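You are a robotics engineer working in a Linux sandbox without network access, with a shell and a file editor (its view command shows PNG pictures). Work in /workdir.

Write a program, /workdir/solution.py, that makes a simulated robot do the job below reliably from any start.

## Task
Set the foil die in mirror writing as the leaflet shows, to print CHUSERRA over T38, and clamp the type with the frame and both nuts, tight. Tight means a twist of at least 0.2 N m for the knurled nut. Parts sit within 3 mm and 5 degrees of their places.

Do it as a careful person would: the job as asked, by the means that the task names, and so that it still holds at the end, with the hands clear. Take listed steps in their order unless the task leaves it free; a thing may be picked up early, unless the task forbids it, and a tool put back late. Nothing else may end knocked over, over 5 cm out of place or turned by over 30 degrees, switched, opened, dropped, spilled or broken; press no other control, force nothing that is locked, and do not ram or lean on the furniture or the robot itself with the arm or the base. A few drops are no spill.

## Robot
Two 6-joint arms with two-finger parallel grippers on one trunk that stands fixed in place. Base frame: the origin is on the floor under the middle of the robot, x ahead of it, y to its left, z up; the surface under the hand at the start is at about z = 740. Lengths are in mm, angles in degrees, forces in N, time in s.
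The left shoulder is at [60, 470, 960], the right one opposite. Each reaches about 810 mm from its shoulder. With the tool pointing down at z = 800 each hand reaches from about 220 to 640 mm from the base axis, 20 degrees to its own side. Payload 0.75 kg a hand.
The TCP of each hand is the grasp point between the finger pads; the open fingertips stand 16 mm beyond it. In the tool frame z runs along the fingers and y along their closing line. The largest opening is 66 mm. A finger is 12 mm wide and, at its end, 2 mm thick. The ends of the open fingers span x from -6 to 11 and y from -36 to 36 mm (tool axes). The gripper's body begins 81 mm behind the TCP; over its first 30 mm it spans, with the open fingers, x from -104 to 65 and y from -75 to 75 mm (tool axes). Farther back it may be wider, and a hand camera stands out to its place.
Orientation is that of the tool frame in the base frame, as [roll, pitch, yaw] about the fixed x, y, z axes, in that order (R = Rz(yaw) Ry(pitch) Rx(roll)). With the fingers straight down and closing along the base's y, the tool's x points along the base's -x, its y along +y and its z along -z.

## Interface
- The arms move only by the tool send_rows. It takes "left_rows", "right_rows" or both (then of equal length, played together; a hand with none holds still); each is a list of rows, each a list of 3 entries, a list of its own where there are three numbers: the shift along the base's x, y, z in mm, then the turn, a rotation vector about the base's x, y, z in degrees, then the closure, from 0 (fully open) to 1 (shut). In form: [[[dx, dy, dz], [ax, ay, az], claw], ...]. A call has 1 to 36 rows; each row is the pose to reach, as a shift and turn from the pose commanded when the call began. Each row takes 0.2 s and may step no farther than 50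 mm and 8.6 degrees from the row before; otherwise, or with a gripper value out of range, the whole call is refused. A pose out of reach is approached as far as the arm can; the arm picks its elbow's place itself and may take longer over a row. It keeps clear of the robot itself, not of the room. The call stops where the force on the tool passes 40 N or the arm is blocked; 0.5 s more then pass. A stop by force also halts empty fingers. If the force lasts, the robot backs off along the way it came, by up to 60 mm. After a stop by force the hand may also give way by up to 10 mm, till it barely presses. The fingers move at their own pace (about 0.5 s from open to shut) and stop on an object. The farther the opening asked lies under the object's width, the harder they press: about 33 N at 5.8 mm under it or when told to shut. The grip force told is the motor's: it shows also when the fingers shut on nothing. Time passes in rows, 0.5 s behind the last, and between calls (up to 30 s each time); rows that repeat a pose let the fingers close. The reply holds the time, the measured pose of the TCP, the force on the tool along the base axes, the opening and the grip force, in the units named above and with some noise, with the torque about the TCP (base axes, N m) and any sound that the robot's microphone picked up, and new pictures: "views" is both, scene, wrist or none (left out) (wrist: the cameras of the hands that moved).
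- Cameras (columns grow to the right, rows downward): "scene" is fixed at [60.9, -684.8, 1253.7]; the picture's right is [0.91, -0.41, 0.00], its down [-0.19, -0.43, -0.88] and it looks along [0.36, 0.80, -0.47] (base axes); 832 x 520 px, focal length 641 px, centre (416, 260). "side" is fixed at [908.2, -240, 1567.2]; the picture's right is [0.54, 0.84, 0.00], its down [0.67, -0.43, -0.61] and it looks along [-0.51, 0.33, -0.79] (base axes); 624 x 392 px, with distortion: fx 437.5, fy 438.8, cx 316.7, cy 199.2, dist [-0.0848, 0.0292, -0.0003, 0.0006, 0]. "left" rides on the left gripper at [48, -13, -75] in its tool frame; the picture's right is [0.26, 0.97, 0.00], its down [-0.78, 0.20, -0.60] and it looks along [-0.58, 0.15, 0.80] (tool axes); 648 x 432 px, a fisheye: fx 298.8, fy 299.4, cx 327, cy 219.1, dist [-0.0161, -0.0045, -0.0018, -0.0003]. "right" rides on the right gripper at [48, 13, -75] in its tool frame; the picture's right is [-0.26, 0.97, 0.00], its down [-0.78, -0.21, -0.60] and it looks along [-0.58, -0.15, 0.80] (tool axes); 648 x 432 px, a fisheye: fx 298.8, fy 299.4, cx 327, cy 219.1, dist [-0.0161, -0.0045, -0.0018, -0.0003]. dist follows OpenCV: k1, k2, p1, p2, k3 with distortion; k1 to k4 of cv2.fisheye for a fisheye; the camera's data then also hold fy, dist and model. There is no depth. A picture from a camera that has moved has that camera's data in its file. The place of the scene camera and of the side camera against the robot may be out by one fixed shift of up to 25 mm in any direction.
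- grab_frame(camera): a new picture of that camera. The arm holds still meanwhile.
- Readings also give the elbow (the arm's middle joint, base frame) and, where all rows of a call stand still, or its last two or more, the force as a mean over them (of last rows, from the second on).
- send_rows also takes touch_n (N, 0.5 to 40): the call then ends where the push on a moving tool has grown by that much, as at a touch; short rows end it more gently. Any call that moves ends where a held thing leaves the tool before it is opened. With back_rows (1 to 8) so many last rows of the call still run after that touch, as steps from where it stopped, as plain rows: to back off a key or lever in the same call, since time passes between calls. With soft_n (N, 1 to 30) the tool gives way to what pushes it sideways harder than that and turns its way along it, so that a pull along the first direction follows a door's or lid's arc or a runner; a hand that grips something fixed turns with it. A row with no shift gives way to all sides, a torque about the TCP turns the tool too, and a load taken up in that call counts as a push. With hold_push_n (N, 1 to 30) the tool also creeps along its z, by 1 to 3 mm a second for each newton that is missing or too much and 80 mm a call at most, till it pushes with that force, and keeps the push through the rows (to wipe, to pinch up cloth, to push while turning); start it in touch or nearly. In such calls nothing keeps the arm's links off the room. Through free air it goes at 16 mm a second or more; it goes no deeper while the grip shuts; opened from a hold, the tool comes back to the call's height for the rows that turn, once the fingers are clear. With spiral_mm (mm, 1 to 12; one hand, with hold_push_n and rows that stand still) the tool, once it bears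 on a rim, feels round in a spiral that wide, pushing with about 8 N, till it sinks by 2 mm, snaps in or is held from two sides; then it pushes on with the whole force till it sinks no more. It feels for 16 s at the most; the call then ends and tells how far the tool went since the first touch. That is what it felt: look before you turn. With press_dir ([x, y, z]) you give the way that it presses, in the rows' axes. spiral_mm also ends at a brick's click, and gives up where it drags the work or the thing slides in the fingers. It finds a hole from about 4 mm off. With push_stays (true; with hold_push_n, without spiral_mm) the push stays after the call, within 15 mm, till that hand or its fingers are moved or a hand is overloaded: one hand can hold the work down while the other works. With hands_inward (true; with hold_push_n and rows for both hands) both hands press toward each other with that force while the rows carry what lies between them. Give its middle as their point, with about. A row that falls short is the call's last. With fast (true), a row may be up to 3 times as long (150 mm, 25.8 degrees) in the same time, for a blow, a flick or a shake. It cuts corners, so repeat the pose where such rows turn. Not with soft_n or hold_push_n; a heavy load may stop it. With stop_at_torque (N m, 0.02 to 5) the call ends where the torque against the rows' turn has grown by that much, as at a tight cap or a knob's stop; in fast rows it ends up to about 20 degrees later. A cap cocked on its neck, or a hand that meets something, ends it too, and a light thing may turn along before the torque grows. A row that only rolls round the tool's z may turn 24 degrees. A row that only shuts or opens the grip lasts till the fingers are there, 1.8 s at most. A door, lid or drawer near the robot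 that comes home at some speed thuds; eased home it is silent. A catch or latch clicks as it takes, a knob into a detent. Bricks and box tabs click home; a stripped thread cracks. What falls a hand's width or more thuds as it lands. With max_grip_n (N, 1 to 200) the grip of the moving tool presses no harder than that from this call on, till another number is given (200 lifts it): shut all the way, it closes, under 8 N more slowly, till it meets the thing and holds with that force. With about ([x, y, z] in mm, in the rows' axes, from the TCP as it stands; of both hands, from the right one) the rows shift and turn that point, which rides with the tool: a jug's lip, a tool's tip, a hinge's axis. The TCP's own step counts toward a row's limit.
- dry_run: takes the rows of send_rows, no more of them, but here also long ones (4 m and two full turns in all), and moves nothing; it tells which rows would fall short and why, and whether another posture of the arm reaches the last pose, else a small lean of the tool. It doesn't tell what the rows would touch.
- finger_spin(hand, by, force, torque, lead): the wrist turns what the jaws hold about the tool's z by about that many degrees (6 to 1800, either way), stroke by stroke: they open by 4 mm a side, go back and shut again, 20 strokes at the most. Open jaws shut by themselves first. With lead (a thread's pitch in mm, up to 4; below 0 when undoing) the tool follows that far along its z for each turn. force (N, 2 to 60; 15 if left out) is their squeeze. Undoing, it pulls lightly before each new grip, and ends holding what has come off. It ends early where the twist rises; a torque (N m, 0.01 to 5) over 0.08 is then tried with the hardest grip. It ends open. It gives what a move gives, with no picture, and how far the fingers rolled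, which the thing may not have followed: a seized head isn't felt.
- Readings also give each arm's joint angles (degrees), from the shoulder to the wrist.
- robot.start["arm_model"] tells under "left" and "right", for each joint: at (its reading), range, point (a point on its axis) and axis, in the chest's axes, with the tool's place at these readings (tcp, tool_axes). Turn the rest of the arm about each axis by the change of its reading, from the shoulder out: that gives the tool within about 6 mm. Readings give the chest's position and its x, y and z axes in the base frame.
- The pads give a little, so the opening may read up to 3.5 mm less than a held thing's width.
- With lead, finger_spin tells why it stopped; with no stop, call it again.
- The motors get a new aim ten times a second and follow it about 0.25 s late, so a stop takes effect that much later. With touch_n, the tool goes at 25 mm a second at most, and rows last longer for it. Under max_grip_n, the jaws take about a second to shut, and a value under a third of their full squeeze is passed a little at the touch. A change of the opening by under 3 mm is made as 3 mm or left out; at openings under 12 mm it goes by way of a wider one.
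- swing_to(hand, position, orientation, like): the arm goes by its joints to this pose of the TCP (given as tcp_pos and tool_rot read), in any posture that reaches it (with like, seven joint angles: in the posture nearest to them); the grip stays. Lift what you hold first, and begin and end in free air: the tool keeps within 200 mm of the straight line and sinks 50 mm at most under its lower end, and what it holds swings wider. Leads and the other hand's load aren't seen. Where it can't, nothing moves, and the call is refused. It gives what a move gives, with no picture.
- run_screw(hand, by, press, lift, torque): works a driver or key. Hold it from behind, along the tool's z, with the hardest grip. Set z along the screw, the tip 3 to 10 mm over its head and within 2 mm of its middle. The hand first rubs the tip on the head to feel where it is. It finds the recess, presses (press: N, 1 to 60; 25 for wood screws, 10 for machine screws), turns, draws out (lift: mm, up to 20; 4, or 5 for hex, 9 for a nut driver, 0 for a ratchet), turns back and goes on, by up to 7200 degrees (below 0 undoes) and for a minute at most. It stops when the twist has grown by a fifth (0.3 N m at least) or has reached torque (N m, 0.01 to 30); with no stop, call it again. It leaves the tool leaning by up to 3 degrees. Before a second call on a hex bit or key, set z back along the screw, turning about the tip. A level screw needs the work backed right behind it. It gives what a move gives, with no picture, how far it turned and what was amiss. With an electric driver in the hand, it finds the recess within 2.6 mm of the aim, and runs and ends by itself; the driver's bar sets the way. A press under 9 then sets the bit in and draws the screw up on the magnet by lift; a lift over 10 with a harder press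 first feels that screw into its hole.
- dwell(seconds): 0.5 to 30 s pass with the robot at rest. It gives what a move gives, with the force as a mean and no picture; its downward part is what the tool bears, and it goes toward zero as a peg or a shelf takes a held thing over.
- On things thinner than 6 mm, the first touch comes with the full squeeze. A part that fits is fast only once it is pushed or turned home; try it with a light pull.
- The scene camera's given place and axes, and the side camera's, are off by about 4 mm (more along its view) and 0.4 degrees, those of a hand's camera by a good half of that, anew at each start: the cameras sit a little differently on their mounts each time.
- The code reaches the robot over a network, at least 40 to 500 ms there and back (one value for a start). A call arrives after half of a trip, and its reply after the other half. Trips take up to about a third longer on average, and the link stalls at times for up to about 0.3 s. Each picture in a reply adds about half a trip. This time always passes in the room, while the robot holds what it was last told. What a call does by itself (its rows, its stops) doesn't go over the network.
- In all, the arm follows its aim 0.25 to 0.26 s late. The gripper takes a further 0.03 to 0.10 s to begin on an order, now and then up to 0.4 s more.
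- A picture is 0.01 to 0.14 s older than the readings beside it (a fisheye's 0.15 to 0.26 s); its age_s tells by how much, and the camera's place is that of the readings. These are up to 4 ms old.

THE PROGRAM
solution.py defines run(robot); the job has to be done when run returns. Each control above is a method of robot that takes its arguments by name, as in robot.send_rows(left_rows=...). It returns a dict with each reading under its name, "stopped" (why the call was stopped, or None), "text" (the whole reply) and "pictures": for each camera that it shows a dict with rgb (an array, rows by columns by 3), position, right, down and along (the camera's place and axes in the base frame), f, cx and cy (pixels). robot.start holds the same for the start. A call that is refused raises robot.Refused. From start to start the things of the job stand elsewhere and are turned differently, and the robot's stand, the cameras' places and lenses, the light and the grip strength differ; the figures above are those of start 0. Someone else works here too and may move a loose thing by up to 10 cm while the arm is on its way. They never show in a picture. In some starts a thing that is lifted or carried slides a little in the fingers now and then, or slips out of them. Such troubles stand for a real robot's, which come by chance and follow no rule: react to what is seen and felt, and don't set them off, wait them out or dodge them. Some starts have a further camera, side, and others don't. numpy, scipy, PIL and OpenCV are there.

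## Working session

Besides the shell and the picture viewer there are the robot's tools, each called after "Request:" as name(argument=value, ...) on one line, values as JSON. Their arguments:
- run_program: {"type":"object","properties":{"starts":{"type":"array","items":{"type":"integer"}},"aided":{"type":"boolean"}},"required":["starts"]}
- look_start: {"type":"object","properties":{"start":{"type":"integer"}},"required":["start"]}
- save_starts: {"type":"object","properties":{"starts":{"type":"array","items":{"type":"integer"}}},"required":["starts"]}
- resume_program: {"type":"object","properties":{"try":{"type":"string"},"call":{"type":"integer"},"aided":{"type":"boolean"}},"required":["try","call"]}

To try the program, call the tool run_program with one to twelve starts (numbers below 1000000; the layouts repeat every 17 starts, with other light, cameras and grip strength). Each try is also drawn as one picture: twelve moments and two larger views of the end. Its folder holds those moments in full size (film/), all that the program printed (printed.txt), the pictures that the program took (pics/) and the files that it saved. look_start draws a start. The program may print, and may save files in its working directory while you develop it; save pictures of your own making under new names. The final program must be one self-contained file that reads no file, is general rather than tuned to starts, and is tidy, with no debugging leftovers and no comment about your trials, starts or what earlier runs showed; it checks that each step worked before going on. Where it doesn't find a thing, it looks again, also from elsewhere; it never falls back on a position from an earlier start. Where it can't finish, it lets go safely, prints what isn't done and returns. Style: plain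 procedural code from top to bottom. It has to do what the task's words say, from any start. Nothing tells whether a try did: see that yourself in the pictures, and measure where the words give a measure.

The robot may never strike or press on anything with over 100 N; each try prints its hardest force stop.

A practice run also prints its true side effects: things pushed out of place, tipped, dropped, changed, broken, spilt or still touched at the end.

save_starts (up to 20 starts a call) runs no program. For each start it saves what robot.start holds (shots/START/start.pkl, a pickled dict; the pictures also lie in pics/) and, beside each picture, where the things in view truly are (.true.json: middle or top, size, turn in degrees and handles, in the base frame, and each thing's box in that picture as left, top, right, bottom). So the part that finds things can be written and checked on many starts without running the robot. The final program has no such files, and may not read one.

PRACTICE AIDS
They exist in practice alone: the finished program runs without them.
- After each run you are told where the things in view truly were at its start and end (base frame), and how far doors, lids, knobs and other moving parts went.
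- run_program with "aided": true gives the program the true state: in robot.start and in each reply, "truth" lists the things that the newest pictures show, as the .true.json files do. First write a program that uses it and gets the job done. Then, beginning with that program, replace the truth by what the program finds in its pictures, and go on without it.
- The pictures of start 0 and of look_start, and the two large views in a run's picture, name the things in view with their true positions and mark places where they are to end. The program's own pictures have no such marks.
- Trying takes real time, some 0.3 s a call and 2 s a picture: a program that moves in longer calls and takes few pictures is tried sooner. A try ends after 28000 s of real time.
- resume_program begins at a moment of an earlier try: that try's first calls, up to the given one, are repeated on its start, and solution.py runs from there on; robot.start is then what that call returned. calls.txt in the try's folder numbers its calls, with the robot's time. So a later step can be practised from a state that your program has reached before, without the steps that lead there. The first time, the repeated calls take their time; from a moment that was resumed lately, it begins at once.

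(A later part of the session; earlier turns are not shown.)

```bash
cd /workdir; cat p/45_shapes.py p/50_edges.py p/55_find.py
```

```text
# ---------------------------------------------------------------- shapes of the things

MAT_SIZE = np.array([236.0, 640.0])
WIDTHS = dict(zip("CHUSERAT386BO", (14, 16, 15, 12, 13, 14, 15, 14, 12, 13, 13, 14, 15)))
TYPE_HEIGHT, FACE_HEIGHT, FOOT_HEIGHT = 28.0, 26.5, 8.0
HOLDER_TOP, POCKET_FLOOR, STUD_TOP, STUD_X, ROW_Y = 20.0, 13.0, 40.0, 75.0, 18.0

# The faces of the type from above, one digit of brightness for each square mm.
FACES = {"CHUSERA": """
.............. 1111111..111111. ..111...111111. ....1111...1 111111111111. 1......111111. 1..111333111133
.3567777631... 1577776226777751 167773.26788761 .267777752.. 1578777777763 ...13677777773 .....27872...11
178644579962.. .36997311379963. .27831..279972. .4986456883. .68655579974. ..15996559983. .....49995....1
184....169971. ..4996....6994.. ..67.....6996.. .494...1697. .661...6996.. ..2896..28971. ....1699871...1
173.....28994. ..4996....6994.. ..67.....6996.. .371...16981 .44....6996.. ..4995..28971. ....2898573...1
.2.......6997. ..4996....6994.. ..671....6996.. ..1..1368983 .1121..6995.. ..4995..28971. ....4997275...1
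.........59981 ..499611116994.. ..671....6996.. ..136789997. ..164.16995.. ..2896..28971. ....6995.571..1
.........49983 ..499877778994.. ..671....6996.. .2689999973. ..178778995.. ..16984248971. ...28992.283..1
.........59983 ..599755558994.. ..671....6996.. 1699998752.. ..177568995.. ...1699889971. ...499821275..1
.........59981 ..4996....6994.. ..671....6996.. 49997531.... ..163..6995.. ....599538971. ...6998888971.1
141......6997. ..4996....6994.. ..571....6995.. 49962....141 12.2...6995.. ...3897118971. ..28995334583.1
471.....28994. ..4996....6994.. ..482...17994.. 4994.....383 461....6995.. ..17994.28971. ..49971...175.1
483....169961. ..4996....6994.. ..2861.159982.. 1895....1584 482....6995.. ..49971.28971. .17995.....571.
388644579861.. .269972..379952. ...488779984... .48864457884 486554579973. .38983.148973. .489961...15851
.356677652.... 1678876226787751 ....3677752.... ..2577776641 3788878888871 37775..3777761 1677773...46763
.............. 1111111..111111. ......111...... ............ 111111111111. .111.......11. ..............1""", "T386BO": """
.1111111111111 .....1111... ............. ............. .............. .......11......
16877777777763 ..146777763. ..136777641.. .146777531... ...35677777751 ...146676642...
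18755799755683 .1689855696. .16897479861. .2886579862.. ..48986689963. ..268865689741.
173..5996..273 .49994..286. .38983.38984. .286..169961. .17995.17994.. .279841.138983.
172..4996..161 .59982...54. .59982.28995. .163...38994. .28983.17994.. .59961....59961
.2...4996...2. .49993...... .49982.28994. .......18996. .17993.17994.. .7994.....39983
.....5996..... .16997321... .27995259972. ...3454489981 ..4896237994.. 18983.....28994
.....5996..... ..3799874... ..379888973.. .168988899981 ..2699889994.. 38983.....28994
.....5996..... .26897552... .16896359862. .599952279983 .27986448993.. 38983.....28994
.....5996..... 179972...... .59971.17995. 189971..79981 .6996..17983.. 38983.....28994
.....5996..... 38995.....1. 17996...79971 18997..179971 17994..17993.. 17994.....39983
.....5996..... 38995....361 17996...69971 18997..28995. 17994...7993.. .5995.....59961
.....5996..... 179972...583 .69971.17996. .69981.49982. .6995..17994.. .38983...27983.
...13699731... .37997445881 .27996469972. .3899548984.. .379854589952. ..489743479841.
...37788873... ..246777765. ..256777652.. ..25787762... ..257777777751 ...367777753...
....111111.... .....1111... .....111..... ....1111..... .....111111111 .....13331....."""}
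GLYPHS = {glyph: cv2.resize(np.float32([list(row) for row in rows.replace(".", "0").split()[index::len(glyphs)]]), None,
                            fx=4, fy=4, interpolation=cv2.INTER_CUBIC)[2:-2, 2:-2]
          for glyphs, rows in FACES.items() for index, glyph in enumerate(glyphs)}


def ring(corners):
    corners = np.array(corners, float)
    return np.stack([corners, np.roll(corners, -1, 0)], 1)


def rectangle(x, y0, y1, z):
    return ring([(-x, y0, z), (x, y0, z), (x, y1, z), (-x, y1, z)])


def circle(x, z, radius, count=16):
    angle = np.arange(count) * 2 * np.pi / count
    return ring(np.c_[x + radius * np.cos(angle), radius * np.sin(angle), np.full(count, z)])


def prism(lower, upper):
    return np.concatenate([lower, upper, np.stack([lower[:, 0], upper[:, 0]], 1)])


def block(x, y0, y1, z0, z1):
    return prism(rectangle(x, y0, y1, z0), rectangle(x, y0, y1, z1))


def new_shape(edges, boxes, spacing):
    """A shape has points along its edges, to be looked for in pictures, and boxes (x0, y0, z0, x1, y1, z1) that hide things."""
    edges = np.concatenate(edges)
    span = edges[:, 1] - edges[:, 0]
    counts = np.maximum(norm(span) // spacing, 1).astype(int)
    which = np.repeat(np.arange(len(edges)), counts)
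    share = np.concatenate([np.arange(1, count + 1) / (count + 1) for count in counts])
    return Record(points=edges[which, 0] + span[which] * share[:, None], along=unit(span)[which], which=which,
                  boxes=np.sort(np.reshape(boxes, (-1, 2, 3)).astype(float), 1))


def type_shape(glyph):
    """The edges of a type's body and, where it is known, of its glyph, which outshine those round the face."""
    x = WIDTHS.get(glyph, 14) / 2
    profile = [(12, 0), (12, FOOT_HEIGHT), (8, FOOT_HEIGHT), (8, FACE_HEIGHT)]
    profile += [(-y, z) for y, z in profile[::-1]]
    edges = [prism(*(ring([(side, y, z) for y, z in profile]) for side in (-x, x)))]
    if glyph:
        edges = [edges[0][edges[0][..., 2].min(1) < FACE_HEIGHT]]
        fine = cv2.resize(GLYPHS[glyph], None, fx=4, fy=4, interpolation=cv2.INTER_CUBIC)
        for contour in cv2.findContours(np.uint8(fine > 4.5), cv2.RETR_LIST, cv2.CHAIN_APPROX_NONE)[0]:
            corners = (contour[::20, 0] - np.array(fine.shape[::-1]) / 2 + 0.5) * [1, -1] / 16
            edges.append(ring(np.c_[corners, np.full(len(corners), TYPE_HEIGHT - 0.3)]))
    return new_shape(edges, [(-x, -12, 0, x, 12, FOOT_HEIGHT), (-x, -8, 0, x, 8, FACE_HEIGHT)], 1.6)


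def plate_boxes(x, y, long_x, short_x, near, far, z0, z1):
    """The boxes that make up a plate with a long and a short opening."""
    return ([(-x, y0, z0, x, y1, z1) for y0, y1 in ((far, y), (-near, near), (-y, -far))]
            + [(side * end, 0, z0, side * x, row * y, z1) for side in (1, -1) for end, row in ((long_x, 1), (short_x, -1))])


MAT_SHAPE = new_shape([block(118, -320, 320, TABLE - MAT, 0)], [(-118, -320, TABLE - MAT, 118, 320, 0)], 8)
HOLDER_SHAPE = new_shape(
    [block(92.3, -40, 40, 0, HOLDER_TOP), block(59, 5.4, 30.6, POCKET_FLOOR, HOLDER_TOP),
     block(20.5, -30.6, -5.4, POCKET_FLOOR, HOLDER_TOP)],
    plate_boxes(92.3, 40, 59, 20.5, 5.4, 30.6, 0, HOLDER_TOP) + [(-92.3, -40, 0, 92.3, 40, POCKET_FLOOR)]
    + [(x - 4, -4, 0, x + 4, 4, STUD_TOP) for x in (-STUD_X, STUD_X)], 3)
FRAME_SHAPE = new_shape(
    [block(90, -30, 30, 0, 8), block(59.7, 9.2, 26.8, 0, 8), block(21.3, -26.8, -9.2, 0, 8),
     circle(STUD_X, 8, 4.6), circle(-STUD_X, 8, 4.6)], plate_boxes(90, 30, 59.7, 21.3, 9.2, 26.8, 0, 8), 3)
NUT_SHAPE = new_shape([circle(0, 10, 13, 32), circle(0, 0, 13, 32), circle(0, 10, 4)],
                      [(-x, -y, 0, x, y, 10) for x, y in ((12.4, 3.4), (11.1, 6.4), (9.1, 9.1), (6.4, 11.1), (3.4, 12.4))], 3)
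TYPE_SHAPES = {glyph: type_shape(glyph) for glyph in [*WIDTHS, None]}


def type_skin():
    """Patches of a type's surface: their middles, and their normals as long as their areas."""
    patches = []
    for low, high in np.array([[(-7, -12, 0), (7, 12, FOOT_HEIGHT)], [(-7, -8, FOOT_HEIGHT), (7, 8, TYPE_HEIGHT - 0.5)]]):
        for axis in np.eye(3):
            cells = np.maximum(np.round((high - low) * (1 - axis) / 4), 1)
            middles = np.stack(grid(*[(np.arange(count) + 0.5) / count for count in cells]), 1)
            area = np.prod(((high - low) / cells)[axis == 0])
            patches += [np.r_[low + (high - low) * (middle + axis * side / 2), axis * side * area] for middle in middles for side in (-1, 1)]
    patches = np.array(patches)
    return patches[(np.abs(patches[:, 2] - FOOT_HEIGHT) > 0.1) | (np.abs(patches[:, 1]) > 8)]


def nut_skin():
    patches = []
    for x, y, _ in circle(0, 0, 1)[:, 0]:
        patches += [(13 * x, 13 * y, z, 17 * x, 17 * y, 0) for z in (1.7, 5, 8.3)]
        patches += [(radius * x, radius * y, 10, 0, 0, 1.2 * radius) for radius in (5.5, 8.5, 11.5)]
    return np.array(patches)


SKINS = {"type": type_skin(), "nut": nut_skin()}


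# ---------------------------------------------------------------- fitting shapes to the edges in pictures

def hidden(eye, points, thing):
    back = inverse(thing.pose)
    eye, points = apply(back, eye[None]), apply(back, points)
    reach = norm(points - eye)[:, None]
    ray = (points - eye)[:, None] / reach[..., None] + 1e-9
    first, second = (thing.shape.boxes[:, 0] + 0.03 - eye) / ray, (thing.shape.boxes[:, 1] - 0.03 - eye) / ray
    enter, leave = np.minimum(first, second).max(2), np.maximum(first, second).min(2)
    return ((enter < leave) & (leave > 0) & (enter < reach - 0.02)).any(1)


def edge_offsets(view, spots, normals, reach):
    """How far along each normal the picture has an edge, and how clear it is."""
    steps = np.arange(-reach - 1, reach + 1.1, 0.5)
    beside = normals[:, ::-1] * [1.5, -1.5]
    profile = sum(sample(view.light, (spots + side * beside)[:, None] + normals[:, None] * steps[:, None]) for side in (-1, 0, 1)) / 3
    slope = norm(profile[:, 2:] - profile[:, :-2])
    before, middle, after, steps = slope[:, :-2], slope[:, 1:-1], slope[:, 2:], steps[2:-2]
    contrast = (middle >= before) * (middle > after) * middle / (norm(profile[:, 2:-2]) + 0.01) ** 0.55
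    best = (np.minimum(contrast, 0.1 + contrast / 10) * np.exp(-(steps / reach) ** 2)).argmax(1)
    pick = np.arange(len(best)), best
    offset = steps[best] + (before - after)[pick] / np.minimum(before - 2 * middle + after, -1e-9)[pick] / 4
    return offset, np.clip(contrast[pick] / 0.05 - 0.35, 0, 1)


def visible_edges(view, thing, others):
    """The visible edge points of a thing, their edges' numbers and normals in the picture, and the pixels per mm across these."""
    eye, points = view.pose[:3, 3], apply(thing.pose, thing.shape.points)
    seen = np.flatnonzero((sample(view.clear, project(view, points)) > 0.99) & (norm(points - eye) < 420))
    for other in [thing] + others:
        seen = seen[~hidden(eye, points[seen], other)]
    points, along = points[seen], thing.shape.along[seen] @ thing.pose[:3, :3].T
    slopes = np.stack([project(view, points + axis * 0.1) - project(view, points) for axis in np.eye(3)], 1) * 10
    normals = unit(np.einsum("ni,nij->nj", along, slopes))[:, ::-1] * [-1, 1]
    return points, thing.shape.which[seen], normals, np.einsum("nij,nj->ni", slopes, normals)


def edge_misses(view, thing, others, reach):
    """Visible edge points of a thing, with the pixels by which they miss the picture's edges, their slopes and their weights."""
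    points, which, normals, slopes = visible_edges(view, thing, others)
    spots = project(view, points)
    offsets, weights = edge_offsets(view, spots, normals, reach)
    if reach < 3:
        apart = spots[:, None] - spots
        crowded = ((np.abs(np.sum(apart * normals[:, None], 2)) < 2.5) & (norm(apart) < 5.5)
                   & (np.abs(normals @ normals.T) > 0.93) & (np.abs(which[:, None] - which) > 1))
        points, offsets, slopes, weights = (values[~crowded.any(1)] for values in (points, offsets, slopes, weights))
    return points, offsets, slopes, weights


def scan(view, things, others, motions):
    """Of many motions, the one that lays the things' edges on the clearest edges in the picture."""
    found = [visible_edges(view, thing, others + things) for thing in things]
    points, _, normals, _ = (np.concatenate(column) for column in zip(*found))
    every = len(points) // 400 + 1
    points, normals, scores = points[::every], 1.5 * normals[::every], []
    shade = cv2.GaussianBlur(np.sqrt(view.light), (0, 0), 0.7)
    for some in np.array_split(motions, len(motions) // 500 + 1):
        spots = project(view, apply(some, points))
        contrast = norm(sample(shade, spots + normals) - sample(shade, spots - normals)) * sample(view.clear, spots)
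        scores.append(np.sqrt(np.minimum(contrast, 0.25)).sum(1))
    return motions[np.concatenate(scores).argmax()]


def fit(views, things, spread, reaches=(6, 4, 2.5, 2, 2), others=(), axes=np.eye(4), pivot=None):
    """The rigid motion that lays the things' edges on the pictures' edges, and the share of edge points that then agree.

    spread gives the likely turn about and shift along the given axes; the turn is about the pivot.
    """
    pivot = things[0].pose[:3, 3] if pivot is None else pivot
    frame = np.kron(np.eye(2), axes[:3, :3])
    prior = frame @ np.diag(1 / np.square(spread, dtype=float)) @ frame.T
    step, motion = np.zeros(6), np.eye(4)
    for reach in reaches:
        moved = [Record(shape=thing.shape, pose=motion @ thing.pose) for thing in things]
        found = [edge_misses(view, thing, [other for other in moved if other is not thing] + list(others), reach)
                 for view in views for thing in moved]
        points, misses, slopes, weights = (np.concatenate(column) for column in zip(*found))
        slopes = np.c_[np.radians(np.cross(points - pivot - step[3:], slopes)), slopes]
        change = np.zeros(6)
        for _ in range(5):
            trust = weights / (1 + ((misses - slopes @ change) * 4 / reach) ** 2) * 4 / reach**2 * min(60 / (weights.sum() + 1), 1)
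            change = np.linalg.solve(slopes.T * trust @ slopes + prior, slopes.T * trust @ misses - prior @ step)
        step += change
        motion = nudged(shift(*pivot), step) @ shift(*-pivot)
    return motion, np.sum(weights * (np.abs(misses - slopes @ change) < 1)) / max(len(weights), 20)


# ---------------------------------------------------------------- finding the things

LEVEL = [0.01, 0.01, 6, 3, 3, 0.01]
FREE = [5, 5, 6, 3, 3, 2]


def place(thing):
    """The middle of a thing."""
    return thing.pose[:3, 3] + thing.pose[:3, 2] * {"type": 13, "nut": 5}.get(thing.kind, 0)


def near(thing, distance):
    return [other for other in S.things if other is not thing and norm(place(other) - place(thing)) < distance]


def of_kind(*kinds):
    return [thing for thing in S.things if thing.kind in kinds]


def loose(*kinds):
    return [thing for thing in of_kind(*kinds) if not thing.seat]


def riders(thing):
    """What sits in the holder goes with it."""
    return [other for other in S.things if other.seat and thing.kind == "holder"]


def set_pose(thing, pose):
    for rider in riders(thing):
        rider.pose = pose @ inverse(thing.pose) @ rider.pose
    thing.pose = pose


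def ground(points, without=()):
    """The height of the table, mat or plate under some points."""
    height = np.full(points.shape[:-1], TABLE)
    for thing in [S.mat] + [plate for plate in of_kind("holder", "frame") if plate not in without]:
        corner = thing.shape.points.max(0) - [1.5, 1.5, 0]
        within = (np.abs(apply(inverse(thing.pose), points)[..., :2]) < corner[:2]).all(-1)
        height = np.where(within, np.maximum(height, thing.pose[2, 3] + corner[2]), height)
    return height


def rested(poses, points):
    """The poses raised or lowered until the lowest of some points is on the ground."""
    points = apply(poses, points)
    return shift(0, 0, (ground(points) - points[..., 2]).max(-1)) @ poses


def top_view(views, channel, height, step):
    """The mean of a channel over all views, on a level grid round the mat; also the grid and how well it is seen."""
    x, y = np.meshgrid(np.arange(-156, 250, step), np.arange(-460, 460, step))
    points = apply(S.mat.pose, np.dstack([x, y, np.full(x.shape, height - MAT)]))
    total, weights = 0, 1e-6
    for view in views:
        spots, sight = project(view, points), view.pose[:3, 3] - points
        weight = sample(view.clear, spots) * unit(sight)[..., 2] ** 2 * np.minimum(230 / norm(sight), 1) ** 2
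        total, weights = total + weight * sample(getattr(view, channel), spots), weights + weight
    return np.float32(total / weights), points, weights


def views_of(views, spot, count, blockers=()):
    """The nearest views that show the surroundings of a spot."""
    corners = spot + np.stack(grid([-11, 11], [-11, 11], [-4, 9]), 1)
    shown = []
    for view in views:
        eye = view.pose[:3, 3]
        free = sample(view.clear, project(view, corners)) > 0.99
        for blocker in blockers:
            free &= ~hidden(eye, corners, blocker)
        if free.sum() >= 6 and norm(eye - spot) < 340:
            shown.append(view)
    return sorted(shown, key=lambda view: norm(view.pose[:3, 3] - spot))[:count]


def refit(thing, views, spread, reaches=(5, 3, 2, 2), **options):
    """Moves a thing onto its edges in the views. Tells the share of its edge points that agree."""
    parts = [thing] + [rider for rider in riders(thing) if rider.kind == "frame"]
    motion, share = fit(views, parts, spread, reaches, [other for other in near(thing, 150) if other not in parts], **options)
    set_pose(thing, motion @ thing.pose)
    return share


def refit_from(poses, thing, views, spread, reaches=(5, 3, 2, 2), favour=0.0, **options):
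    """Refits a thing from each of some poses and keeps the best outcome, with some favour for the first."""
    trials = []
    for pose in poses:
        set_pose(thing, pose)
        share = refit(thing, views, spread, reaches, **options)
        trials.append((share + (0 if trials else favour), share, thing.pose))
    _, share, pose = best_of(trials)
    set_pose(thing, pose)
    return share


def slid(thing, view, spot, twist):
    """The pose that suits a view best, for a plate that may have slid a little and turned about a spot."""
    x, y, yaw = grid(*[np.arange(-span, span + 0.1, 1.25) for span in (10, 10, twist)])
    motions = shift(spot[0] + x, spot[1] + y, 0) @ turn(Z, yaw) @ shift(-spot[0], -spot[1], 0)
    return scan(view, [thing] + riders(thing), [view.arm.load] if view.arm.load else [], motions) @ thing.pose


def steel_patches(views, plate, height):
    """Poses of the holder or the frame, at a height, on the three steel patches that are most like it."""
    length, width, top = plate.shape.points.max(0)
    steel, points, weights = top_view(views, "steel", height + top, 3)
    steel *= np.minimum(weights * 3, 1).astype(np.float32) * (ground(points, [plate] + riders(plate)) <= height)
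    x, y = np.meshgrid(*[np.arange(-36, 37) * 3] * 2)
    candidates, poses = [], []
    for yaw in range(0, 180, 4):
        along, across = np.abs(np.moveaxis(np.dstack([x, y]) @ turn(Z, yaw)[:2, :2], -1, 0))
        pattern = np.where((along < length) & (across < width), 1, np.where((along < length + 12) & (across < width + 12), -0.8, 0))
        pattern[(plate.kind == "frame" or bool(riders(plate))) & (along < 60) & (np.abs(across - ROW_Y) < 9)] = 0
        match = cv2.filter2D(steel, -1, np.float32(pattern), borderType=cv2.BORDER_CONSTANT)
        candidates.append((match.max(), yaw, points.reshape(-1, 3)[match.argmax()]))
    for _, yaw, spot in sorted(candidates, key=lambda candidate: -candidate[0]):
        if all(norm(spot[:2] - pose[:2, 3]) > 25 for pose in poses):
            poses.append(shift(*spot[:2], height) @ turn(Z, yaw + heading(S.mat.pose)))
    return poses[:3]


def find_plate(views, plate, height=MAT):
    """Moves the holder or the frame to the steel patch whose edges suit it best. Tells whether any does."""
    spread, found = LEVEL if plate.kind == "holder" else FREE, [(0.5, False, plate.pose)]
    facing = plate.pose[:3, 0] * bool(riders(plate))
    for pose in steel_patches(views, plate, height):
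        shown = views_of(views, pose[:3, 3] + 10 * UP, 4)
        for end in (0, 180) if shown else ():
            set_pose(plate, pose @ turn(Z, end))
            starts = [plate.pose, slid(plate, shown[0], pose[:3, 3], 5)]
            refit_from(starts, plate, shown, spread, (10, 7, 5, 3))
            found.append((refit(plate, shown, spread) + 0.04 * plate.pose[:3, 0] @ facing, True, plate.pose))
    _, there, pose = best_of(found)
    set_pose(plate, pose)
    return there


def mark_solids(view):
    """Rates each pixel from -1 to 1 as part of a type or nut: it is brass, or it hides the mat. Black and white say little."""
    rows, columns = np.indices(view.brass.shape)[:, 1::3, 1::3]
    floor, low, high = (ground(at_height(view, np.dstack([columns, rows]), height)) for height in (MAT, MAT + 10, MAT + HOLDER_TOP))
    mat = cv2.erode(np.uint8((floor == MAT) & (low <= MAT) & (high <= MAT)), np.ones((3, 3)))
    mat = cv2.resize(mat, view.brass.shape[::-1], interpolation=cv2.INTER_NEAREST) > 0
    unsure = np.where(view.bright < 75, 0, np.where(view.bright > 235, -0.4, -1))
    off_mat = cv2.morphologyEx(np.float32(np.maximum(view.brass, unsure)), cv2.MORPH_CLOSE, cv2.getStructuringElement(cv2.MORPH_ELLIPSE, (9, 9)))
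    view.solid = np.float32(np.where(mat, np.maximum(view.brass, np.clip((-view.blue - 0.26) / 0.1, -1, 1)), off_mat) * view.clear)


def brass_covered(views, kind, poses):
    """For each pose, the area of brass that a type or nut would cover in the views, less the area of anything else."""
    points, normals = apply(poses, SKINS[kind][:, :3]), SKINS[kind][:, 3:] @ np.swapaxes(poses[..., :3, :3], -1, -2)
    covered = whole = 0
    for view in views:
        area = np.maximum(np.sum(normals * unit(view.pose[:3, 3] - poses[..., None, :3, 3]), -1), 0)
        covered, whole = covered + np.sum(area * sample(view.solid, project(view, points)), -1), whole + area.sum(-1)
    return covered / len(views), covered / whole


def find_body(views, spot):
    """The type or nut, standing, lying or leaning on the mat's edge, whose outline fits the brass at a spot best."""
    local = apply(inverse(S.mat.pose), spot[None])[0]
    beyond = np.abs(local[:2]) - MAT_SIZE / 2
    outward = S.mat.pose[:3, beyond.argmax()] * np.sign(local[beyond.argmax()])
    leaning = nudged(np.eye(4), np.r_[np.cross([0, 0, 1], outward) * 28, 0, 0, 0])
    yaws = turn(Z, np.arange(0, 360, 20))
    postures = [("type", yaws[:9], 0), ("type", yaws @ turn(Y, 90), 0), ("type", yaws @ turn(X, 102.5), 0), ("nut", yaws[:1], 0)]
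    if abs(beyond.max() - 4) < 22:
        postures += [("type", leaning @ yaws[:9], 1), ("nut", leaning[None], 1)]
    chance, found = np.random.default_rng(0), []
    for kind, turns, tipped in postures:
        shape = TYPE_SHAPES[None] if kind == "type" else NUT_SHAPE
        middle = shift(0, 0, 13 if kind == "type" else 5)
        x, y = grid(np.arange(-9, 10, 4.5), np.arange(-9, 10, 4.5))
        poses = (shift(spot[0] + x, spot[1] + y, spot[2])[:, None] @ turns).reshape(-1, 4, 4)
        for size in (1, 0.7, 0.5, 0.3, 0):
            trials = rested(poses @ inverse(middle), shape.points[::3])
            areas, shares = brass_covered(views, kind, trials)
            order = np.argsort(-areas)
            poses = np.repeat(poses[order[:6]], 20, 0)
            steps = chance.normal(0, size, (len(poses), 5)) * [6 * tipped, 6 * tipped, 9, 2, 2] * (np.arange(len(poses)) % 20 > 0)[:, None]
            poses[:, :3, :3] = Rotation.from_rotvec(steps[:, :3], degrees=True).as_matrix() @ poses[:, :3, :3]
            poses[:, :2, 3] += steps[:, 3:]
        body = Record(kind=kind, shape=shape, pose=trials[order[0]], glyph=None, seat=None, examined=False, tipped=tipped, cover=shares[order[0]])
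        found.append((areas[order[0]], body))
    found = sorted(found, key=lambda entry: -entry[0])
    rivals = [(area / 1000 + settle(body, views) - 0.04 * body.tipped, body) for area, body in found if area > 0.8 * found[0][0]]
    return best_of(rivals)[1] if rivals and found[0][1].cover > 0.45 else None


def levelled(pose, height):
    return shift(pose[0, 3], pose[1, 3], height) @ turn(Z, heading(pose))


def settle(body, views):
    """Refines the pose of a type or nut that stands or lies still. The mat's edge tips it clearly or not at all."""
    if body.tipped and lean(body.pose) < 15:
        body.tipped, body.pose = False, levelled(body.pose, ground(place(body)[None])[0])
    return refit(body, views[:3], FREE if body.tipped else [0.01, 0.01, 8, 3, 3, 0.2], (4, 3, 2, 2), pivot=place(body))


def match_face(body, views, glyphs):
    """The glyph that a type's face shows best: how well, by how much better than the next, which, and the type's pose."""
    x, y = np.meshgrid(np.arange(-47.5, 48) / 4, -np.arange(-47.5, 48) / 4)
    scores = {}
    for yaw in (-8, -6, -4, -2, 0, 2, 4, 6, 8):
        pose = body.pose @ turn(Z, yaw)
        points = apply(pose, np.dstack([x, y, np.full(x.shape, TYPE_HEIGHT)]))
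        face = np.mean([sample(view.rgb, project(view, points))[..., :2] for view in views], (0, 3)).astype(np.float32)
        for glyph in glyphs:
            for flip in (0, 2):
                _, score, _, (column, row) = cv2.minMaxLoc(cv2.matchTemplate(face, np.rot90(GLYPHS[glyph], flip).copy(), cv2.TM_CCOEFF_NORMED))
                if score > scores.get((glyph, flip), [-1])[0]:
                    height, width = GLYPHS[glyph].shape
                    scores[glyph, flip] = score, pose @ shift((column + width / 2) / 4 - 12, 12 - (row + height / 2) / 4, 0) @ turn(Z, 90 * flip)
    (glyph, _), (score, pose) = max(scores.items(), key=lambda entry: entry[1][0])
    return score, score - max([entry[0] for (other, _), entry in scores.items() if other != glyph], default=0), glyph, pose


def read_face(body, views):
    """Names a type by its face, if the views show that clearly."""
    top = apply(body.pose, np.array([[0, 0, TYPE_HEIGHT]]))[0]
    clarity = lambda view: unit(view.pose[:3, 3] - top) @ body.pose[:3, 2] / norm(view.pose[:3, 3] - top)
    facing = [view for view in views_of(views, top - [0, 0, 3], 9) if unit(view.pose[:3, 3] - top) @ body.pose[:3, 2] > 0.55]
    readings = [match_face(body, [view], WIDTHS) for view in sorted(facing, key=clarity)[-2:]]
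    score, lead, glyph, pose = best_of(readings, (0, 0, None, None))
    if score > 0.8 and lead > 0.03:
        body.glyph, body.shape, body.pose = glyph, TYPE_SHAPES[glyph], pose


def brass_spots(views):
    """Places where all views agree that there is brass, the clearest first."""
    spots, fixtures = [], chart_heights(fixed_solids())
    for height in (TABLE + 7, MAT + 7, MAT + 20, MAT + 31):
        brass, points, weights = top_view(views, "solid", height, 2)
        brass = np.minimum(brass, top_view(views, "brass", height, 2)[0] + 0.9)
        brass = cv2.GaussianBlur(brass * (weights > 0.1) - np.float32(weights <= 0.1), (0, 0), 2)
        possible = (np.abs(height - 15 - ground(points)) < 15) & (mapped(fixtures, points) < height)
        peaks = (brass == cv2.dilate(brass, np.ones((9, 9)))) & (brass > 0.3) & possible
        spots += zip(brass[peaks], points[peaks])
    return [spot for _, spot in sorted(spots, key=lambda entry: -entry[0])]


def explained(spot, views):
    """Whether the brass seen at a spot belongs to things that are known."""
    bodies = of_kind("type", "nut")
    behind = [any(norm(np.cross(place(body) - spot, unit(view.pose[:3, 3] - spot))) < 15 for body in bodies) for view in views]
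    return all(behind) or any(norm((place(body) - spot)[:2]) < 17 for body in bodies)


def find_bodies(views, wanted=lambda spot: True):
    """Adds the types and nuts that the views show and that are not yet known, and gives them."""
    count = len(S.things)
    for view in views:
        mark_solids(view)
    for spot in filter(wanted, brass_spots(views)):
        shown = views_of(views, spot, 4, of_kind("holder") if ground(spot[None])[0] <= MAT else ())
        body = None if not shown or explained(spot, shown) else find_body(shown, spot)
        if body and not [other for other in near(body, 13) if other.kind in ("type", "nut")]:
            if body.kind == "type":
                read_face(body, views)
                settle(body, shown)
            S.things.append(body)
    return S.things[count:]
```

```bash
cd /workdir; cat p/60_calibrate.py p/62_room.py p/65_plan.py
```

```text
# ---------------------------------------------------------------- the mat and the arms' errors

# The ways in which an arm may be off, each at its likely size: six joints, the shoulder's place, two tilts of the camera.
ERROR_MODES = np.diag([0.35, 0.25, 0.3, 2.5, 1.5, 2.5, 2, 1.6, 1.6, 0.15, 0.15])
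ERROR_MODES[3, 0], ERROR_MODES[4, 6] = -0.75, 5.5
FINGER_EDGES = np.array([[(6.5, 0.2, 16.4), (-1.9, 0.2, 16.4)], [(8, 3.2, 16.4), (16.3, 19.7, -24)], [(-1.9, 0.2, 16.4), (-20.8, 5.4, -37)]])


def find_mat_roughly(views):
    """The place of the rectangle that covers the most blue and the least else."""
    x, y = np.meshgrid(np.arange(100, 900, 8.0), np.arange(-640, 640, 8.0), indexing="ij")
    votes = np.zeros(x.shape, np.float32)
    for view in views:
        points = np.dstack([x, y, np.full(x.shape, MAT)])
        blue = np.where((view.blue > -0.13) & (view.bright > 30), 1, -0.6).astype(np.float32)
        votes += sample(blue * view.clear, project(view, points)) * unit(view.pose[:3, 3] - points)[..., 2] ** 2
    best = cv2.boxFilter(votes, -1, tuple((MAT_SIZE[::-1] / 8).astype(int)), borderType=cv2.BORDER_CONSTANT).argmax()
    return shift(x.flat[best], y.flat[best], MAT)


def mat_rim(view):
    """Sight lines, in the camera's axes, to points where the blue mat meets the table."""
    mask = cv2.morphologyEx(((view.blue > -0.16) & (view.bright > 15)).astype(np.uint8), cv2.MORPH_OPEN, np.ones((5, 5)))
    spots, normals = [np.zeros((0, 2))], [np.zeros((0, 2))]
    for contour in cv2.findContours(mask, cv2.RETR_EXTERNAL, cv2.CHAIN_APPROX_NONE)[0]:
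        if cv2.contourArea(contour) > 1500:
            path = contour[:, 0].astype(float)
            along = unit(np.roll(path, -4, 0) - np.roll(path, 4, 0))
            spots.append(path[::5])
            normals.append(along[::5, ::-1] * [-1, 1])
    spots, normals = np.concatenate(spots), np.concatenate(normals)
    steps = np.arange(-3, 5.1, 0.5)
    across = spots[:, None] + normals[:, None] * steps[:, None]
    light = sample(view.light, across) @ [0.3, 0.6, 0.1]
    good = ((sample(view.clear, across).min(1) > 0.99) & (light[:, -1] > 2.5 * light[:, 0]) & (sample(view.blue, across[:, 0]) > -0.1)
            & (sample(view.blue, across[:, -1]) < -0.28) & (sample(view.steel, across[:, -1]) < 0))
    share = np.clip((light - light[:, :1]) / np.maximum(light[:, -1:] - light[:, :1], 1), 0, 1)
    offset = steps[-1] + 0.25 - share.sum(1) * 0.5
    return rays(view, (spots + normals * offset[:, None])[good]) @ view.pose[:3, :3]


def rim_misses(camera, sights, mat):
    """By how many milliradians the sight lines miss the mat's outline."""
    local = inverse(mat) @ camera
    ray = np.einsum("...ij,...j->...i", local[..., :3, :3], sights)
    drop = np.maximum(-ray[:, 2], 0.15)
    misses = []
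    for height in (0, TABLE - MAT):
        spot = local[..., :2, 3] + ray[:, :2] * ((local[..., 2, 3] - height) / drop)[:, None]
        misses.append((np.abs(spot) - MAT_SIZE / 2).max(1))
    return np.minimum(*misses) * 1000 * drop**1.5 / local[..., 2, 3]


def set_errors(values):
    for arm, own in zip(S.arms, values.reshape(2, -1) @ ERROR_MODES):
        arm.error = own[:9]
        arm.mount = nudged(shift(0, 0, 16), np.r_[own[9:], 0, 0, 0, 0]) @ shift(0, 0, -16) @ arm.plain_mount


def cameras(views):
    return np.concatenate([true_pose(arm, np.array([view.q for view in views if view.arm is arm])) @ arm.mount for arm in S.arms])


def calibrate_roughly(views):
    """Finds the mat's pose and the arms' errors from the mat's rim. The views come sorted by arm."""
    start, rims = S.mat.pose, [mat_rim(view) for view in views]

    def misses(values, scale):
        S.mat.pose = start @ shift(values[0], values[1], 0) @ turn(Z, values[2])
        set_errors(values[3:])
        miss = rim_misses(np.repeat(cameras(views), [len(rim) for rim in rims], 0), np.concatenate(rims), S.mat.pose) / scale
        return np.r_[np.sign(miss) * np.sqrt(np.log1p(miss**2)) / 2, values[2] / 3, values[3:]]

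    values = np.zeros(3 + 2 * len(ERROR_MODES))
    for scale in (60, 20, 8, 4):
        values = least_squares(misses, values, args=(scale,), x_scale="jac", max_nfev=12).x
    misses(values, 1)
    S.errors = values[3:]


def calibrate(views):
    """Refines the arms' errors together with the places of the mat and the known things. The views come sorted by arm."""
    count, things = len(S.errors), [S.mat] + S.things
    for reach in (4, 3, 2, 2):
        trials = []
        for values in S.errors + np.r_[np.eye(count) / 100, np.zeros((1, count))]:
            set_errors(values)
            trials.append(cameras(views))
        effects = np.array([difference(trial, trials[-1]) * 100 for trial in trials[:-1]])
        normal = np.diag(np.r_[np.ones(count), np.full(3 * len(things), 0.02)])
        pull = np.r_[-S.errors, np.zeros(3 * len(things))]
        for view, pose, effect in zip(views, trials[-1], effects.swapaxes(0, 1)):
            view.pose, rows = pose, []
            for index, thing in enumerate(things):
                points, misses, slopes, weights = edge_misses(view, thing, S.things, reach)
                row = np.zeros((len(points), len(pull) + 2))
                row[:, :count] = -np.c_[np.radians(np.cross(points - pose[:3, 3], slopes)), slopes] @ effect.T
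                row[:, count + 3 * index:][:, :3] = np.c_[np.radians(np.cross(points - thing.pose[:3, 3], slopes))[:, 2], slopes[:, :2]]
                row[:, -2:] = np.c_[misses, weights / (1 + (misses * 3 / reach) ** 2) / reach**2]
                rows.append(row)
            slopes, misses, trust = np.split(np.concatenate(rows), [-2, -1], 1)
            normal += slopes.T @ (slopes * trust)
            pull += (slopes * trust * misses).sum(0)
        step = np.linalg.solve(normal, pull)
        S.errors = S.errors + step[:count]
        for thing, (spin, x, y) in zip(things, step[count:].reshape(-1, 3)):
            thing.pose = nudged(thing.pose, np.array([0, 0, spin, x, y, 0]))
    set_errors(S.errors)
    for view, pose in zip(views, cameras(views)):
        view.pose = pose


def fit_mount(arm, views):
    """Finds how the camera sits on the hand, from the open fingers' outline in the mean of many pictures."""
    view = Record(**vars(views[0]))
    view.pose, view.clear = arm.mount, np.ones_like(view.clear)
    view.light = np.mean([np.sqrt(one.light) for one in views], 0) ** 2
    shape = new_shape(on_both_fingers(FINGER_EDGES, WIDEST), [], 1.5)
    spots = project(view, shape.points)
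    normals = unit(project(view, shape.points + shape.along) - spots)[:, ::-1] * [-2, 2]
    shifts = np.stack(grid(*[np.arange(-9, 9.1)] * 3), 1)
    spots, shade = project(view, shape.points + shifts[:, None]), np.sqrt(view.light.mean(-1))
    best = np.abs(sample(shade, spots + normals) - sample(shade, spots - normals)).sum(1).argmax()
    fingers = Record(shape=shape, pose=shift(*shifts[best]))
    motion, _ = fit([view], [fingers], [0.1, 0.1, 0.1, 2, 2, 2], (4, 2, 2), pivot=arm.mount[:3, 3])
    arm.mount = arm.plain_mount = inverse(motion @ fingers.pose) @ arm.mount


# ---------------------------------------------------------------- keeping clear of things

CELL = 1.5
# Room left for the brush, the sandals and the leaflet behind the mat: middle, yaw, half length and width, height.
BEHIND_MAT = [(179, -48, -82, 75, 24, 42), (189, -308, -87, 128, 45, 78), (330, -330, 0, 90, 170, 80), (400, 30, 0, 142, 200, 250)]
ROBOT_MOUNT = [(190, -700, 700, 852), (175, 350, 590, 1000), (175, -590, -350, 1000)]  # front edge, sides, top
FINGER_POINTS = np.array([(x, y, z) for z in (16.4, 13, 9, 4, -2, -10) for y in (1.8 - 0.1 * z, 9.7 - 0.41 * z)
                          for x in np.linspace(0.355 * z - 7.7, 9.8 - 0.2 * z, 3 if z > 5 else 4)])
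KNUCKLE_POINTS = np.array([(x, 9.7 - 0.41 * z, z) for z in (-20, -34, -50) for x in (0.355 * z - 7.7, 0, 9.8 - 0.3 * z)])
BODY_POINTS = np.array([(x, y, z) for x, across, z in ((65, 22, -78), (45, 30, -72), (22, 75, -81), (-22, 75, -81), (-50, 22, -81),
                                                       (-75, 22, -83), (-104, 22, -90), (-90, 22, -125), (50, 30, -130),
                                                       (-30, 30, -165), (30, 30, -165), (-30, 30, -215), (30, 30, -215))
                        for y in np.linspace(-across, across, across // 9 + 1)])


def corners(thing):
    """The eight corners of each box of a thing."""
    return apply(thing.pose, thing.shape.boxes[:, np.stack(grid([0, 1], [0, 1], [0, 1]), 1), [0, 1, 2]])


def cells(points):
    return (points[..., :2] + [0, 750]) / CELL


def mapped(chart, points):
    column, row = np.moveaxis(np.rint(cells(points)).astype(int), -1, 0)
    return chart[np.clip(row, 0, len(chart) - 1), np.clip(column, 0, chart.shape[1] - 1)]


def chart_heights(solids):
    heights = np.full((1000, 660), TABLE, np.float32)
    for solid in sorted(solids, key=lambda solid: solid[:, 2].max()):
        cv2.fillConvexPoly(heights, cv2.convexHull(np.int32(cells(solid) * 8)), solid[:, 2].max(), shift=3)
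    return heights


def fixed_solids():
    """The tops of the robot's mount and of the things behind the mat."""
    return [rectangle(*size)[:, 0] for size in ROBOT_MOUNT] + [
        apply(S.mat.pose @ shift(x, y, TABLE - MAT) @ turn(Z, yaw), rectangle(length, -width, width, height)[:, 0])
        for x, y, yaw, length, width, height in BEHIND_MAT]


def room_without(*things):
    """Charts of the heights of all other things, widened by three margins, and of the distance from them on the mat."""
    solids = [solid for thing in [S.mat] + S.things if thing not in things for solid in corners(thing)]
    heights = chart_heights(solids + fixed_solids())
    tight, roomy, wide = (cv2.dilate(heights, cv2.getStructuringElement(cv2.MORPH_ELLIPSE, (size, size))) for size in (3, 7, 15))
    free = (np.abs(heights - MAT) < 1) & (chart_heights(S.reserved) == TABLE)
    return Record(tight=tight, roomy=roomy, wide=wide, gap=cv2.distanceTransform(np.uint8(free), cv2.DIST_L2, 5) * CELL)


def headroom(chart, tools, points):
    """How far the lowest of some points of the hand stays above what is under it."""
    points = apply(tools, points)
    return (points[..., 2] - mapped(chart, points)).min(-1)


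def spread(points, widths):
    """Points of a finger on both fingers, for jaws of any array of openings."""
    both = np.concatenate([points, points * [1, -1, 1]])
    return both + np.sign(both * [0, 1, 0]) * np.asarray(widths)[..., None, None] / 2


def effort(arm, tools, widths, room):
    """How awkward tool poses are for an arm; infinite where it cannot get there or the hand would hit something."""
    tilt, span = 180 - lean(tools), norm(wrist(arm, tools) - arm.error[6:])
    cost = np.where((tilt < 56) & (span < REACH), (tilt / 30) ** 2 + (np.maximum(span - 550, 0) / 30) ** 2, np.inf)
    which = np.isfinite(cost)
    _, shoulder, elbow, roll, pitch, spin = np.abs(joints_for(arm, tools[which]).T)
    usable = (shoulder < 66) & (elbow < 160) & (roll < 100) & (pitch > 20) & (pitch < 116) & (spin < 163)
    cost[which] += np.where(usable, (spin / 170) ** 4 + np.maximum(35 - pitch, 0) / 15, np.inf)
    which = np.isfinite(cost)
    tools, widths = tools[which], np.broadcast_to(widths, cost.shape)[which]
    fingers, knuckles = spread(FINGER_POINTS, widths), spread(KNUCKLE_POINTS, widths)
    tight, roomy, wide = np.inf, headroom(room.roomy, tools, fingers), np.inf
    for way_in in (tools, tools @ shift(0, 0, -18)):
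        tight = np.minimum(tight, headroom(room.tight, way_in, fingers))
        wide = np.min(np.broadcast_arrays(wide, headroom(room.wide, way_in, BODY_POINTS), headroom(room.roomy, way_in, knuckles)), 0)
    cost[which] += np.where((tight > 0.7) & (wide > 5), np.clip(2.5 - tight, 0, 2) / 2 + (roomy < 0.7) + np.maximum(15 - wide, 0) / 10, np.inf)
    return cost


def clearance(arm, tools, room):
    """How far the hand and its load stay above everything."""
    points = [spread(FINGER_POINTS, opening(arm)), spread(KNUCKLE_POINTS, opening(arm)), BODY_POINTS]
    if arm.load:
        points.append(apply(arm.hold, arm.load.shape.points[::5]))
    return headroom(room.wide, tools, np.concatenate(points))


def raised(arm, pose, height):
    return within_reach(arm, shift(0, 0, max(height - pose[2, 3], 0)) @ pose, REACH + 8)


def travel(arm, pose, **options):
    """Goes up, across at the lowest height that is clear, and down to a tool pose. The other arm first makes way."""
    for other in S.arms:
        if other is not arm:
            park(other)
    if arm.astray:
        anchor(arm, arm.goal)
    room = room_without(arm.load)
    for height in MAT + np.array([85, 110, 140, 180]):
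        start, end = raised(arm, arm.goal, height), raised(arm, pose, height)
        across = sweep(arm, start, end)
        if clearance(arm, true_pose(arm, across), room).min() > 14:
            break
    up = [line(arm, arm.goal, start, 12)] if arm.goal[2, 3] < height - 1 else []
    down = [line(arm, end, pose, 12)] if pose[2, 3] < height - 1 else []
    arm.parked = False
    follow(arm, np.concatenate(up + [across] + down), **options)


def parking_pose(arm):
    return shift(330, 450 * arm.side, 950) @ DOWN


def park(arm):
    if not arm.parked:
        travel(arm, parking_pose(arm))
        arm.parked = True


# ---------------------------------------------------------------- choosing grips and places

PAD = np.array([2.3, 0, 14])  # where the finger pads touch, in the tool frame
PLAY = 10.0  # how much wider than a thing the jaws open
REGRIP = 3.0  # the cost of setting a thing down on its way
# Ways to come at a grip when room or reach is short: spun or canted against the faces, or with less play; and their costs.
MAKESHIFTS = ([(0, 0, PLAY, 0), (0, 0, 6, 1.5)] + [(spin, 0, PLAY + 2, abs(spin) / 8) for spin in (-22, -11, 11, 22)]
              + [(0, cant, PLAY + 2, 2.5) for cant in (-15, 15)])
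UPRIGHT = np.eye(4)[None]
ROCKING = np.r_[UPRIGHT, turn(X, np.array([-22, -11, 11, 22])), turn(Y, np.array([-7, 7]))]  # a type let go so comes upright
LYING = np.r_[turn(Y, np.array([-90, 90])), turn(X, np.array([-102.5, 102.5]))]


def grips_on(thing):
    """All ways to hold a thing: the tool's poses in the thing's frame, the widths gripped and the costs."""
    if thing.kind == "type":
        ways = [(0, 19, 16, 0, 100), (90, 15, WIDTHS.get(thing.glyph, 14), 0, 140)]
        ways += [] if standing(thing) else [(0, 4.5, 24, 100, 150)]
    elif thing.kind == "nut":
        ways = [(yaw, 5, NUT_WIDTH, 0, 50) for yaw in range(0, 180, 30)]
    else:
        ways = [(0, 4.2, width, 0, 40) for width in (60, 18.4)]
    grips = [(shift(0, 0, height) @ turn(Z, yaw + end) @ DOWN @ turn(Y, tilt) @ shift(*-PAD - [0, 0, back]), width, back / 4)
             for yaw, height, width, least, most in ways for end in (0, 180)
             for tilt in range(-most, most + 1, 10) if abs(tilt) >= least for back in (0, 2)]
    return [np.array(column) for column in zip(*grips)]


def askew(tools, spin, cant):
    """Tool poses turned about the pads: spun about the upright, then canted about the tool's x."""
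    pads = tools @ shift(*PAD)
    return placed(turn(Z, spin) @ pads, pads[..., :3, 3]) @ turn(X, cant) @ shift(*-PAD)


def efforts(tools, widths, room):
    """The effort of tool poses for the left arm and, behind those along the last axis, for the right arm."""
    return np.concatenate([effort(arm, tools, np.minimum(widths, WIDEST), room) for arm in S.arms], -1)


def easiest(costs, choices):
    """The arm and the choice with the lowest of some efforts."""
    arm, index = divmod(costs.argmin(), len(choices))
    return S.arms[arm], choices[index]


def free_places(thing, postures, step, room):
    """Poses of a thing on free parts of the mat, and their costs."""
    x, y, yaw = grid(np.arange(-96, 97, step), np.arange(-288, 289, step), np.arange(0, 360, 30))
    postures = shift(0, 0, -apply(postures, thing.shape.points)[..., 2].min(1)) @ postures
    poses = ((S.mat.pose @ shift(x, y, 0) @ turn(Z, yaw))[:, None] @ postures).reshape(-1, 4, 4)
    gap = mapped(room.gap, apply(poses, thing.shape.points[::7])).min(1)
    cost = np.maximum(25 - gap, 0) / 12 + norm(poses[:, :3, 3] - place(thing)) / 500 + lean(poses) % 90 / 12
    return poses[gap > 9], cost[gap > 9]


def standing(thing):
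    return lean(thing.pose) < 8


def seat_efforts(seat, grips, widths, room):
    """The effort of putting a part into its seat with each arm and grip."""
    cost = efforts(S.holder.pose @ seat.ways[:, :, None] @ grips, widths + PLAY, room).mean(1).min(0)
    return np.where(np.tile((widths == seat.width) & (lean(grips) > 179 - seat.tilt), 2), cost, np.inf)


def plan_move(thing, seat, without=()):
    """The next move on the easiest way of a thing into its seat or, with no seat, to a free place, upright; or None."""
    room, seat = room_without(thing, *without), seat if lean(thing.pose) < 45 else None
    grips, widths, extra = grips_on(thing)
    picks = np.array([efforts(askew(thing.pose @ grips, spin, cant), widths + play, room) + np.tile(extra + cost * (widths / 16) ** 2, 2)
                      for spin, cant, play, cost in MAKESHIFTS])
    pick, extra = picks.min(0), np.tile(extra, 2)
    if np.isinf(pick.min()):
        return None
    if seat:
        places, left = np.zeros((0, 4, 4)), np.zeros(0)
        finish = seat_efforts(seat, grips, widths, room)
    else:
        places, left = free_places(thing, UPRIGHT, 24, room) if lean(thing.pose) < 45 else free_places(thing, ROCKING, 48, room)
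        finish = np.min(efforts(places[:, None] @ grips, widths + PLAY, room) + left[:, None], 0, initial=np.inf)
    to_go = finish
    if (pick + finish).min() > REGRIP + 2:
        stops, costs = free_places(thing, UPRIGHT, 24, room) if seat or lean(thing.pose) < 45 else free_places(thing, LYING, 48, room)
        holding = efforts(stops[:, None] @ grips, widths + PLAY, room)
        for _ in range(2):
            onward = costs + REGRIP + (holding + extra + to_go).min(1)
            to_go = np.minimum(finish, np.min(holding + onward[:, None], 0, initial=np.inf))
        places, left = np.r_[places, stops], np.r_[left, onward]
    best = (pick + to_go).argmin()
    if np.isinf(pick + to_go)[best]:
        return None
    spin, cant, play, _ = MAKESHIFTS[picks[:, best].argmin()]
    arm, index = easiest(pick + to_go, range(len(grips)))
    twist = inverse(thing.pose @ grips[index]) @ askew(thing.pose @ grips[index], spin, cant)
    return Record(arm=arm, grip=grips[index], twist=twist, width=widths[index], jaws=min(widths[index] + play, WIDEST),
                  seat=seat if finish[best] <= to_go[best] else None, places=places, left=left)


def best_place(arm, plan):
    """Of the planned places, the one that suits the way in which the thing now lies in the fingers."""
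    room = room_without(arm.load)
    crowded = mapped(room.gap, apply(plan.places, arm.load.shape.points[::7])).min(1) < 9
    for grip in (inverse(arm.hold), plan.grip):
        cost = effort(arm, plan.places @ grip, min(plan.width + PLAY, WIDEST), room) + plan.left + np.where(crowded, np.inf, 0)
        if np.isfinite(cost).any():
            return plan.places[cost.argmin()]
    return None
```

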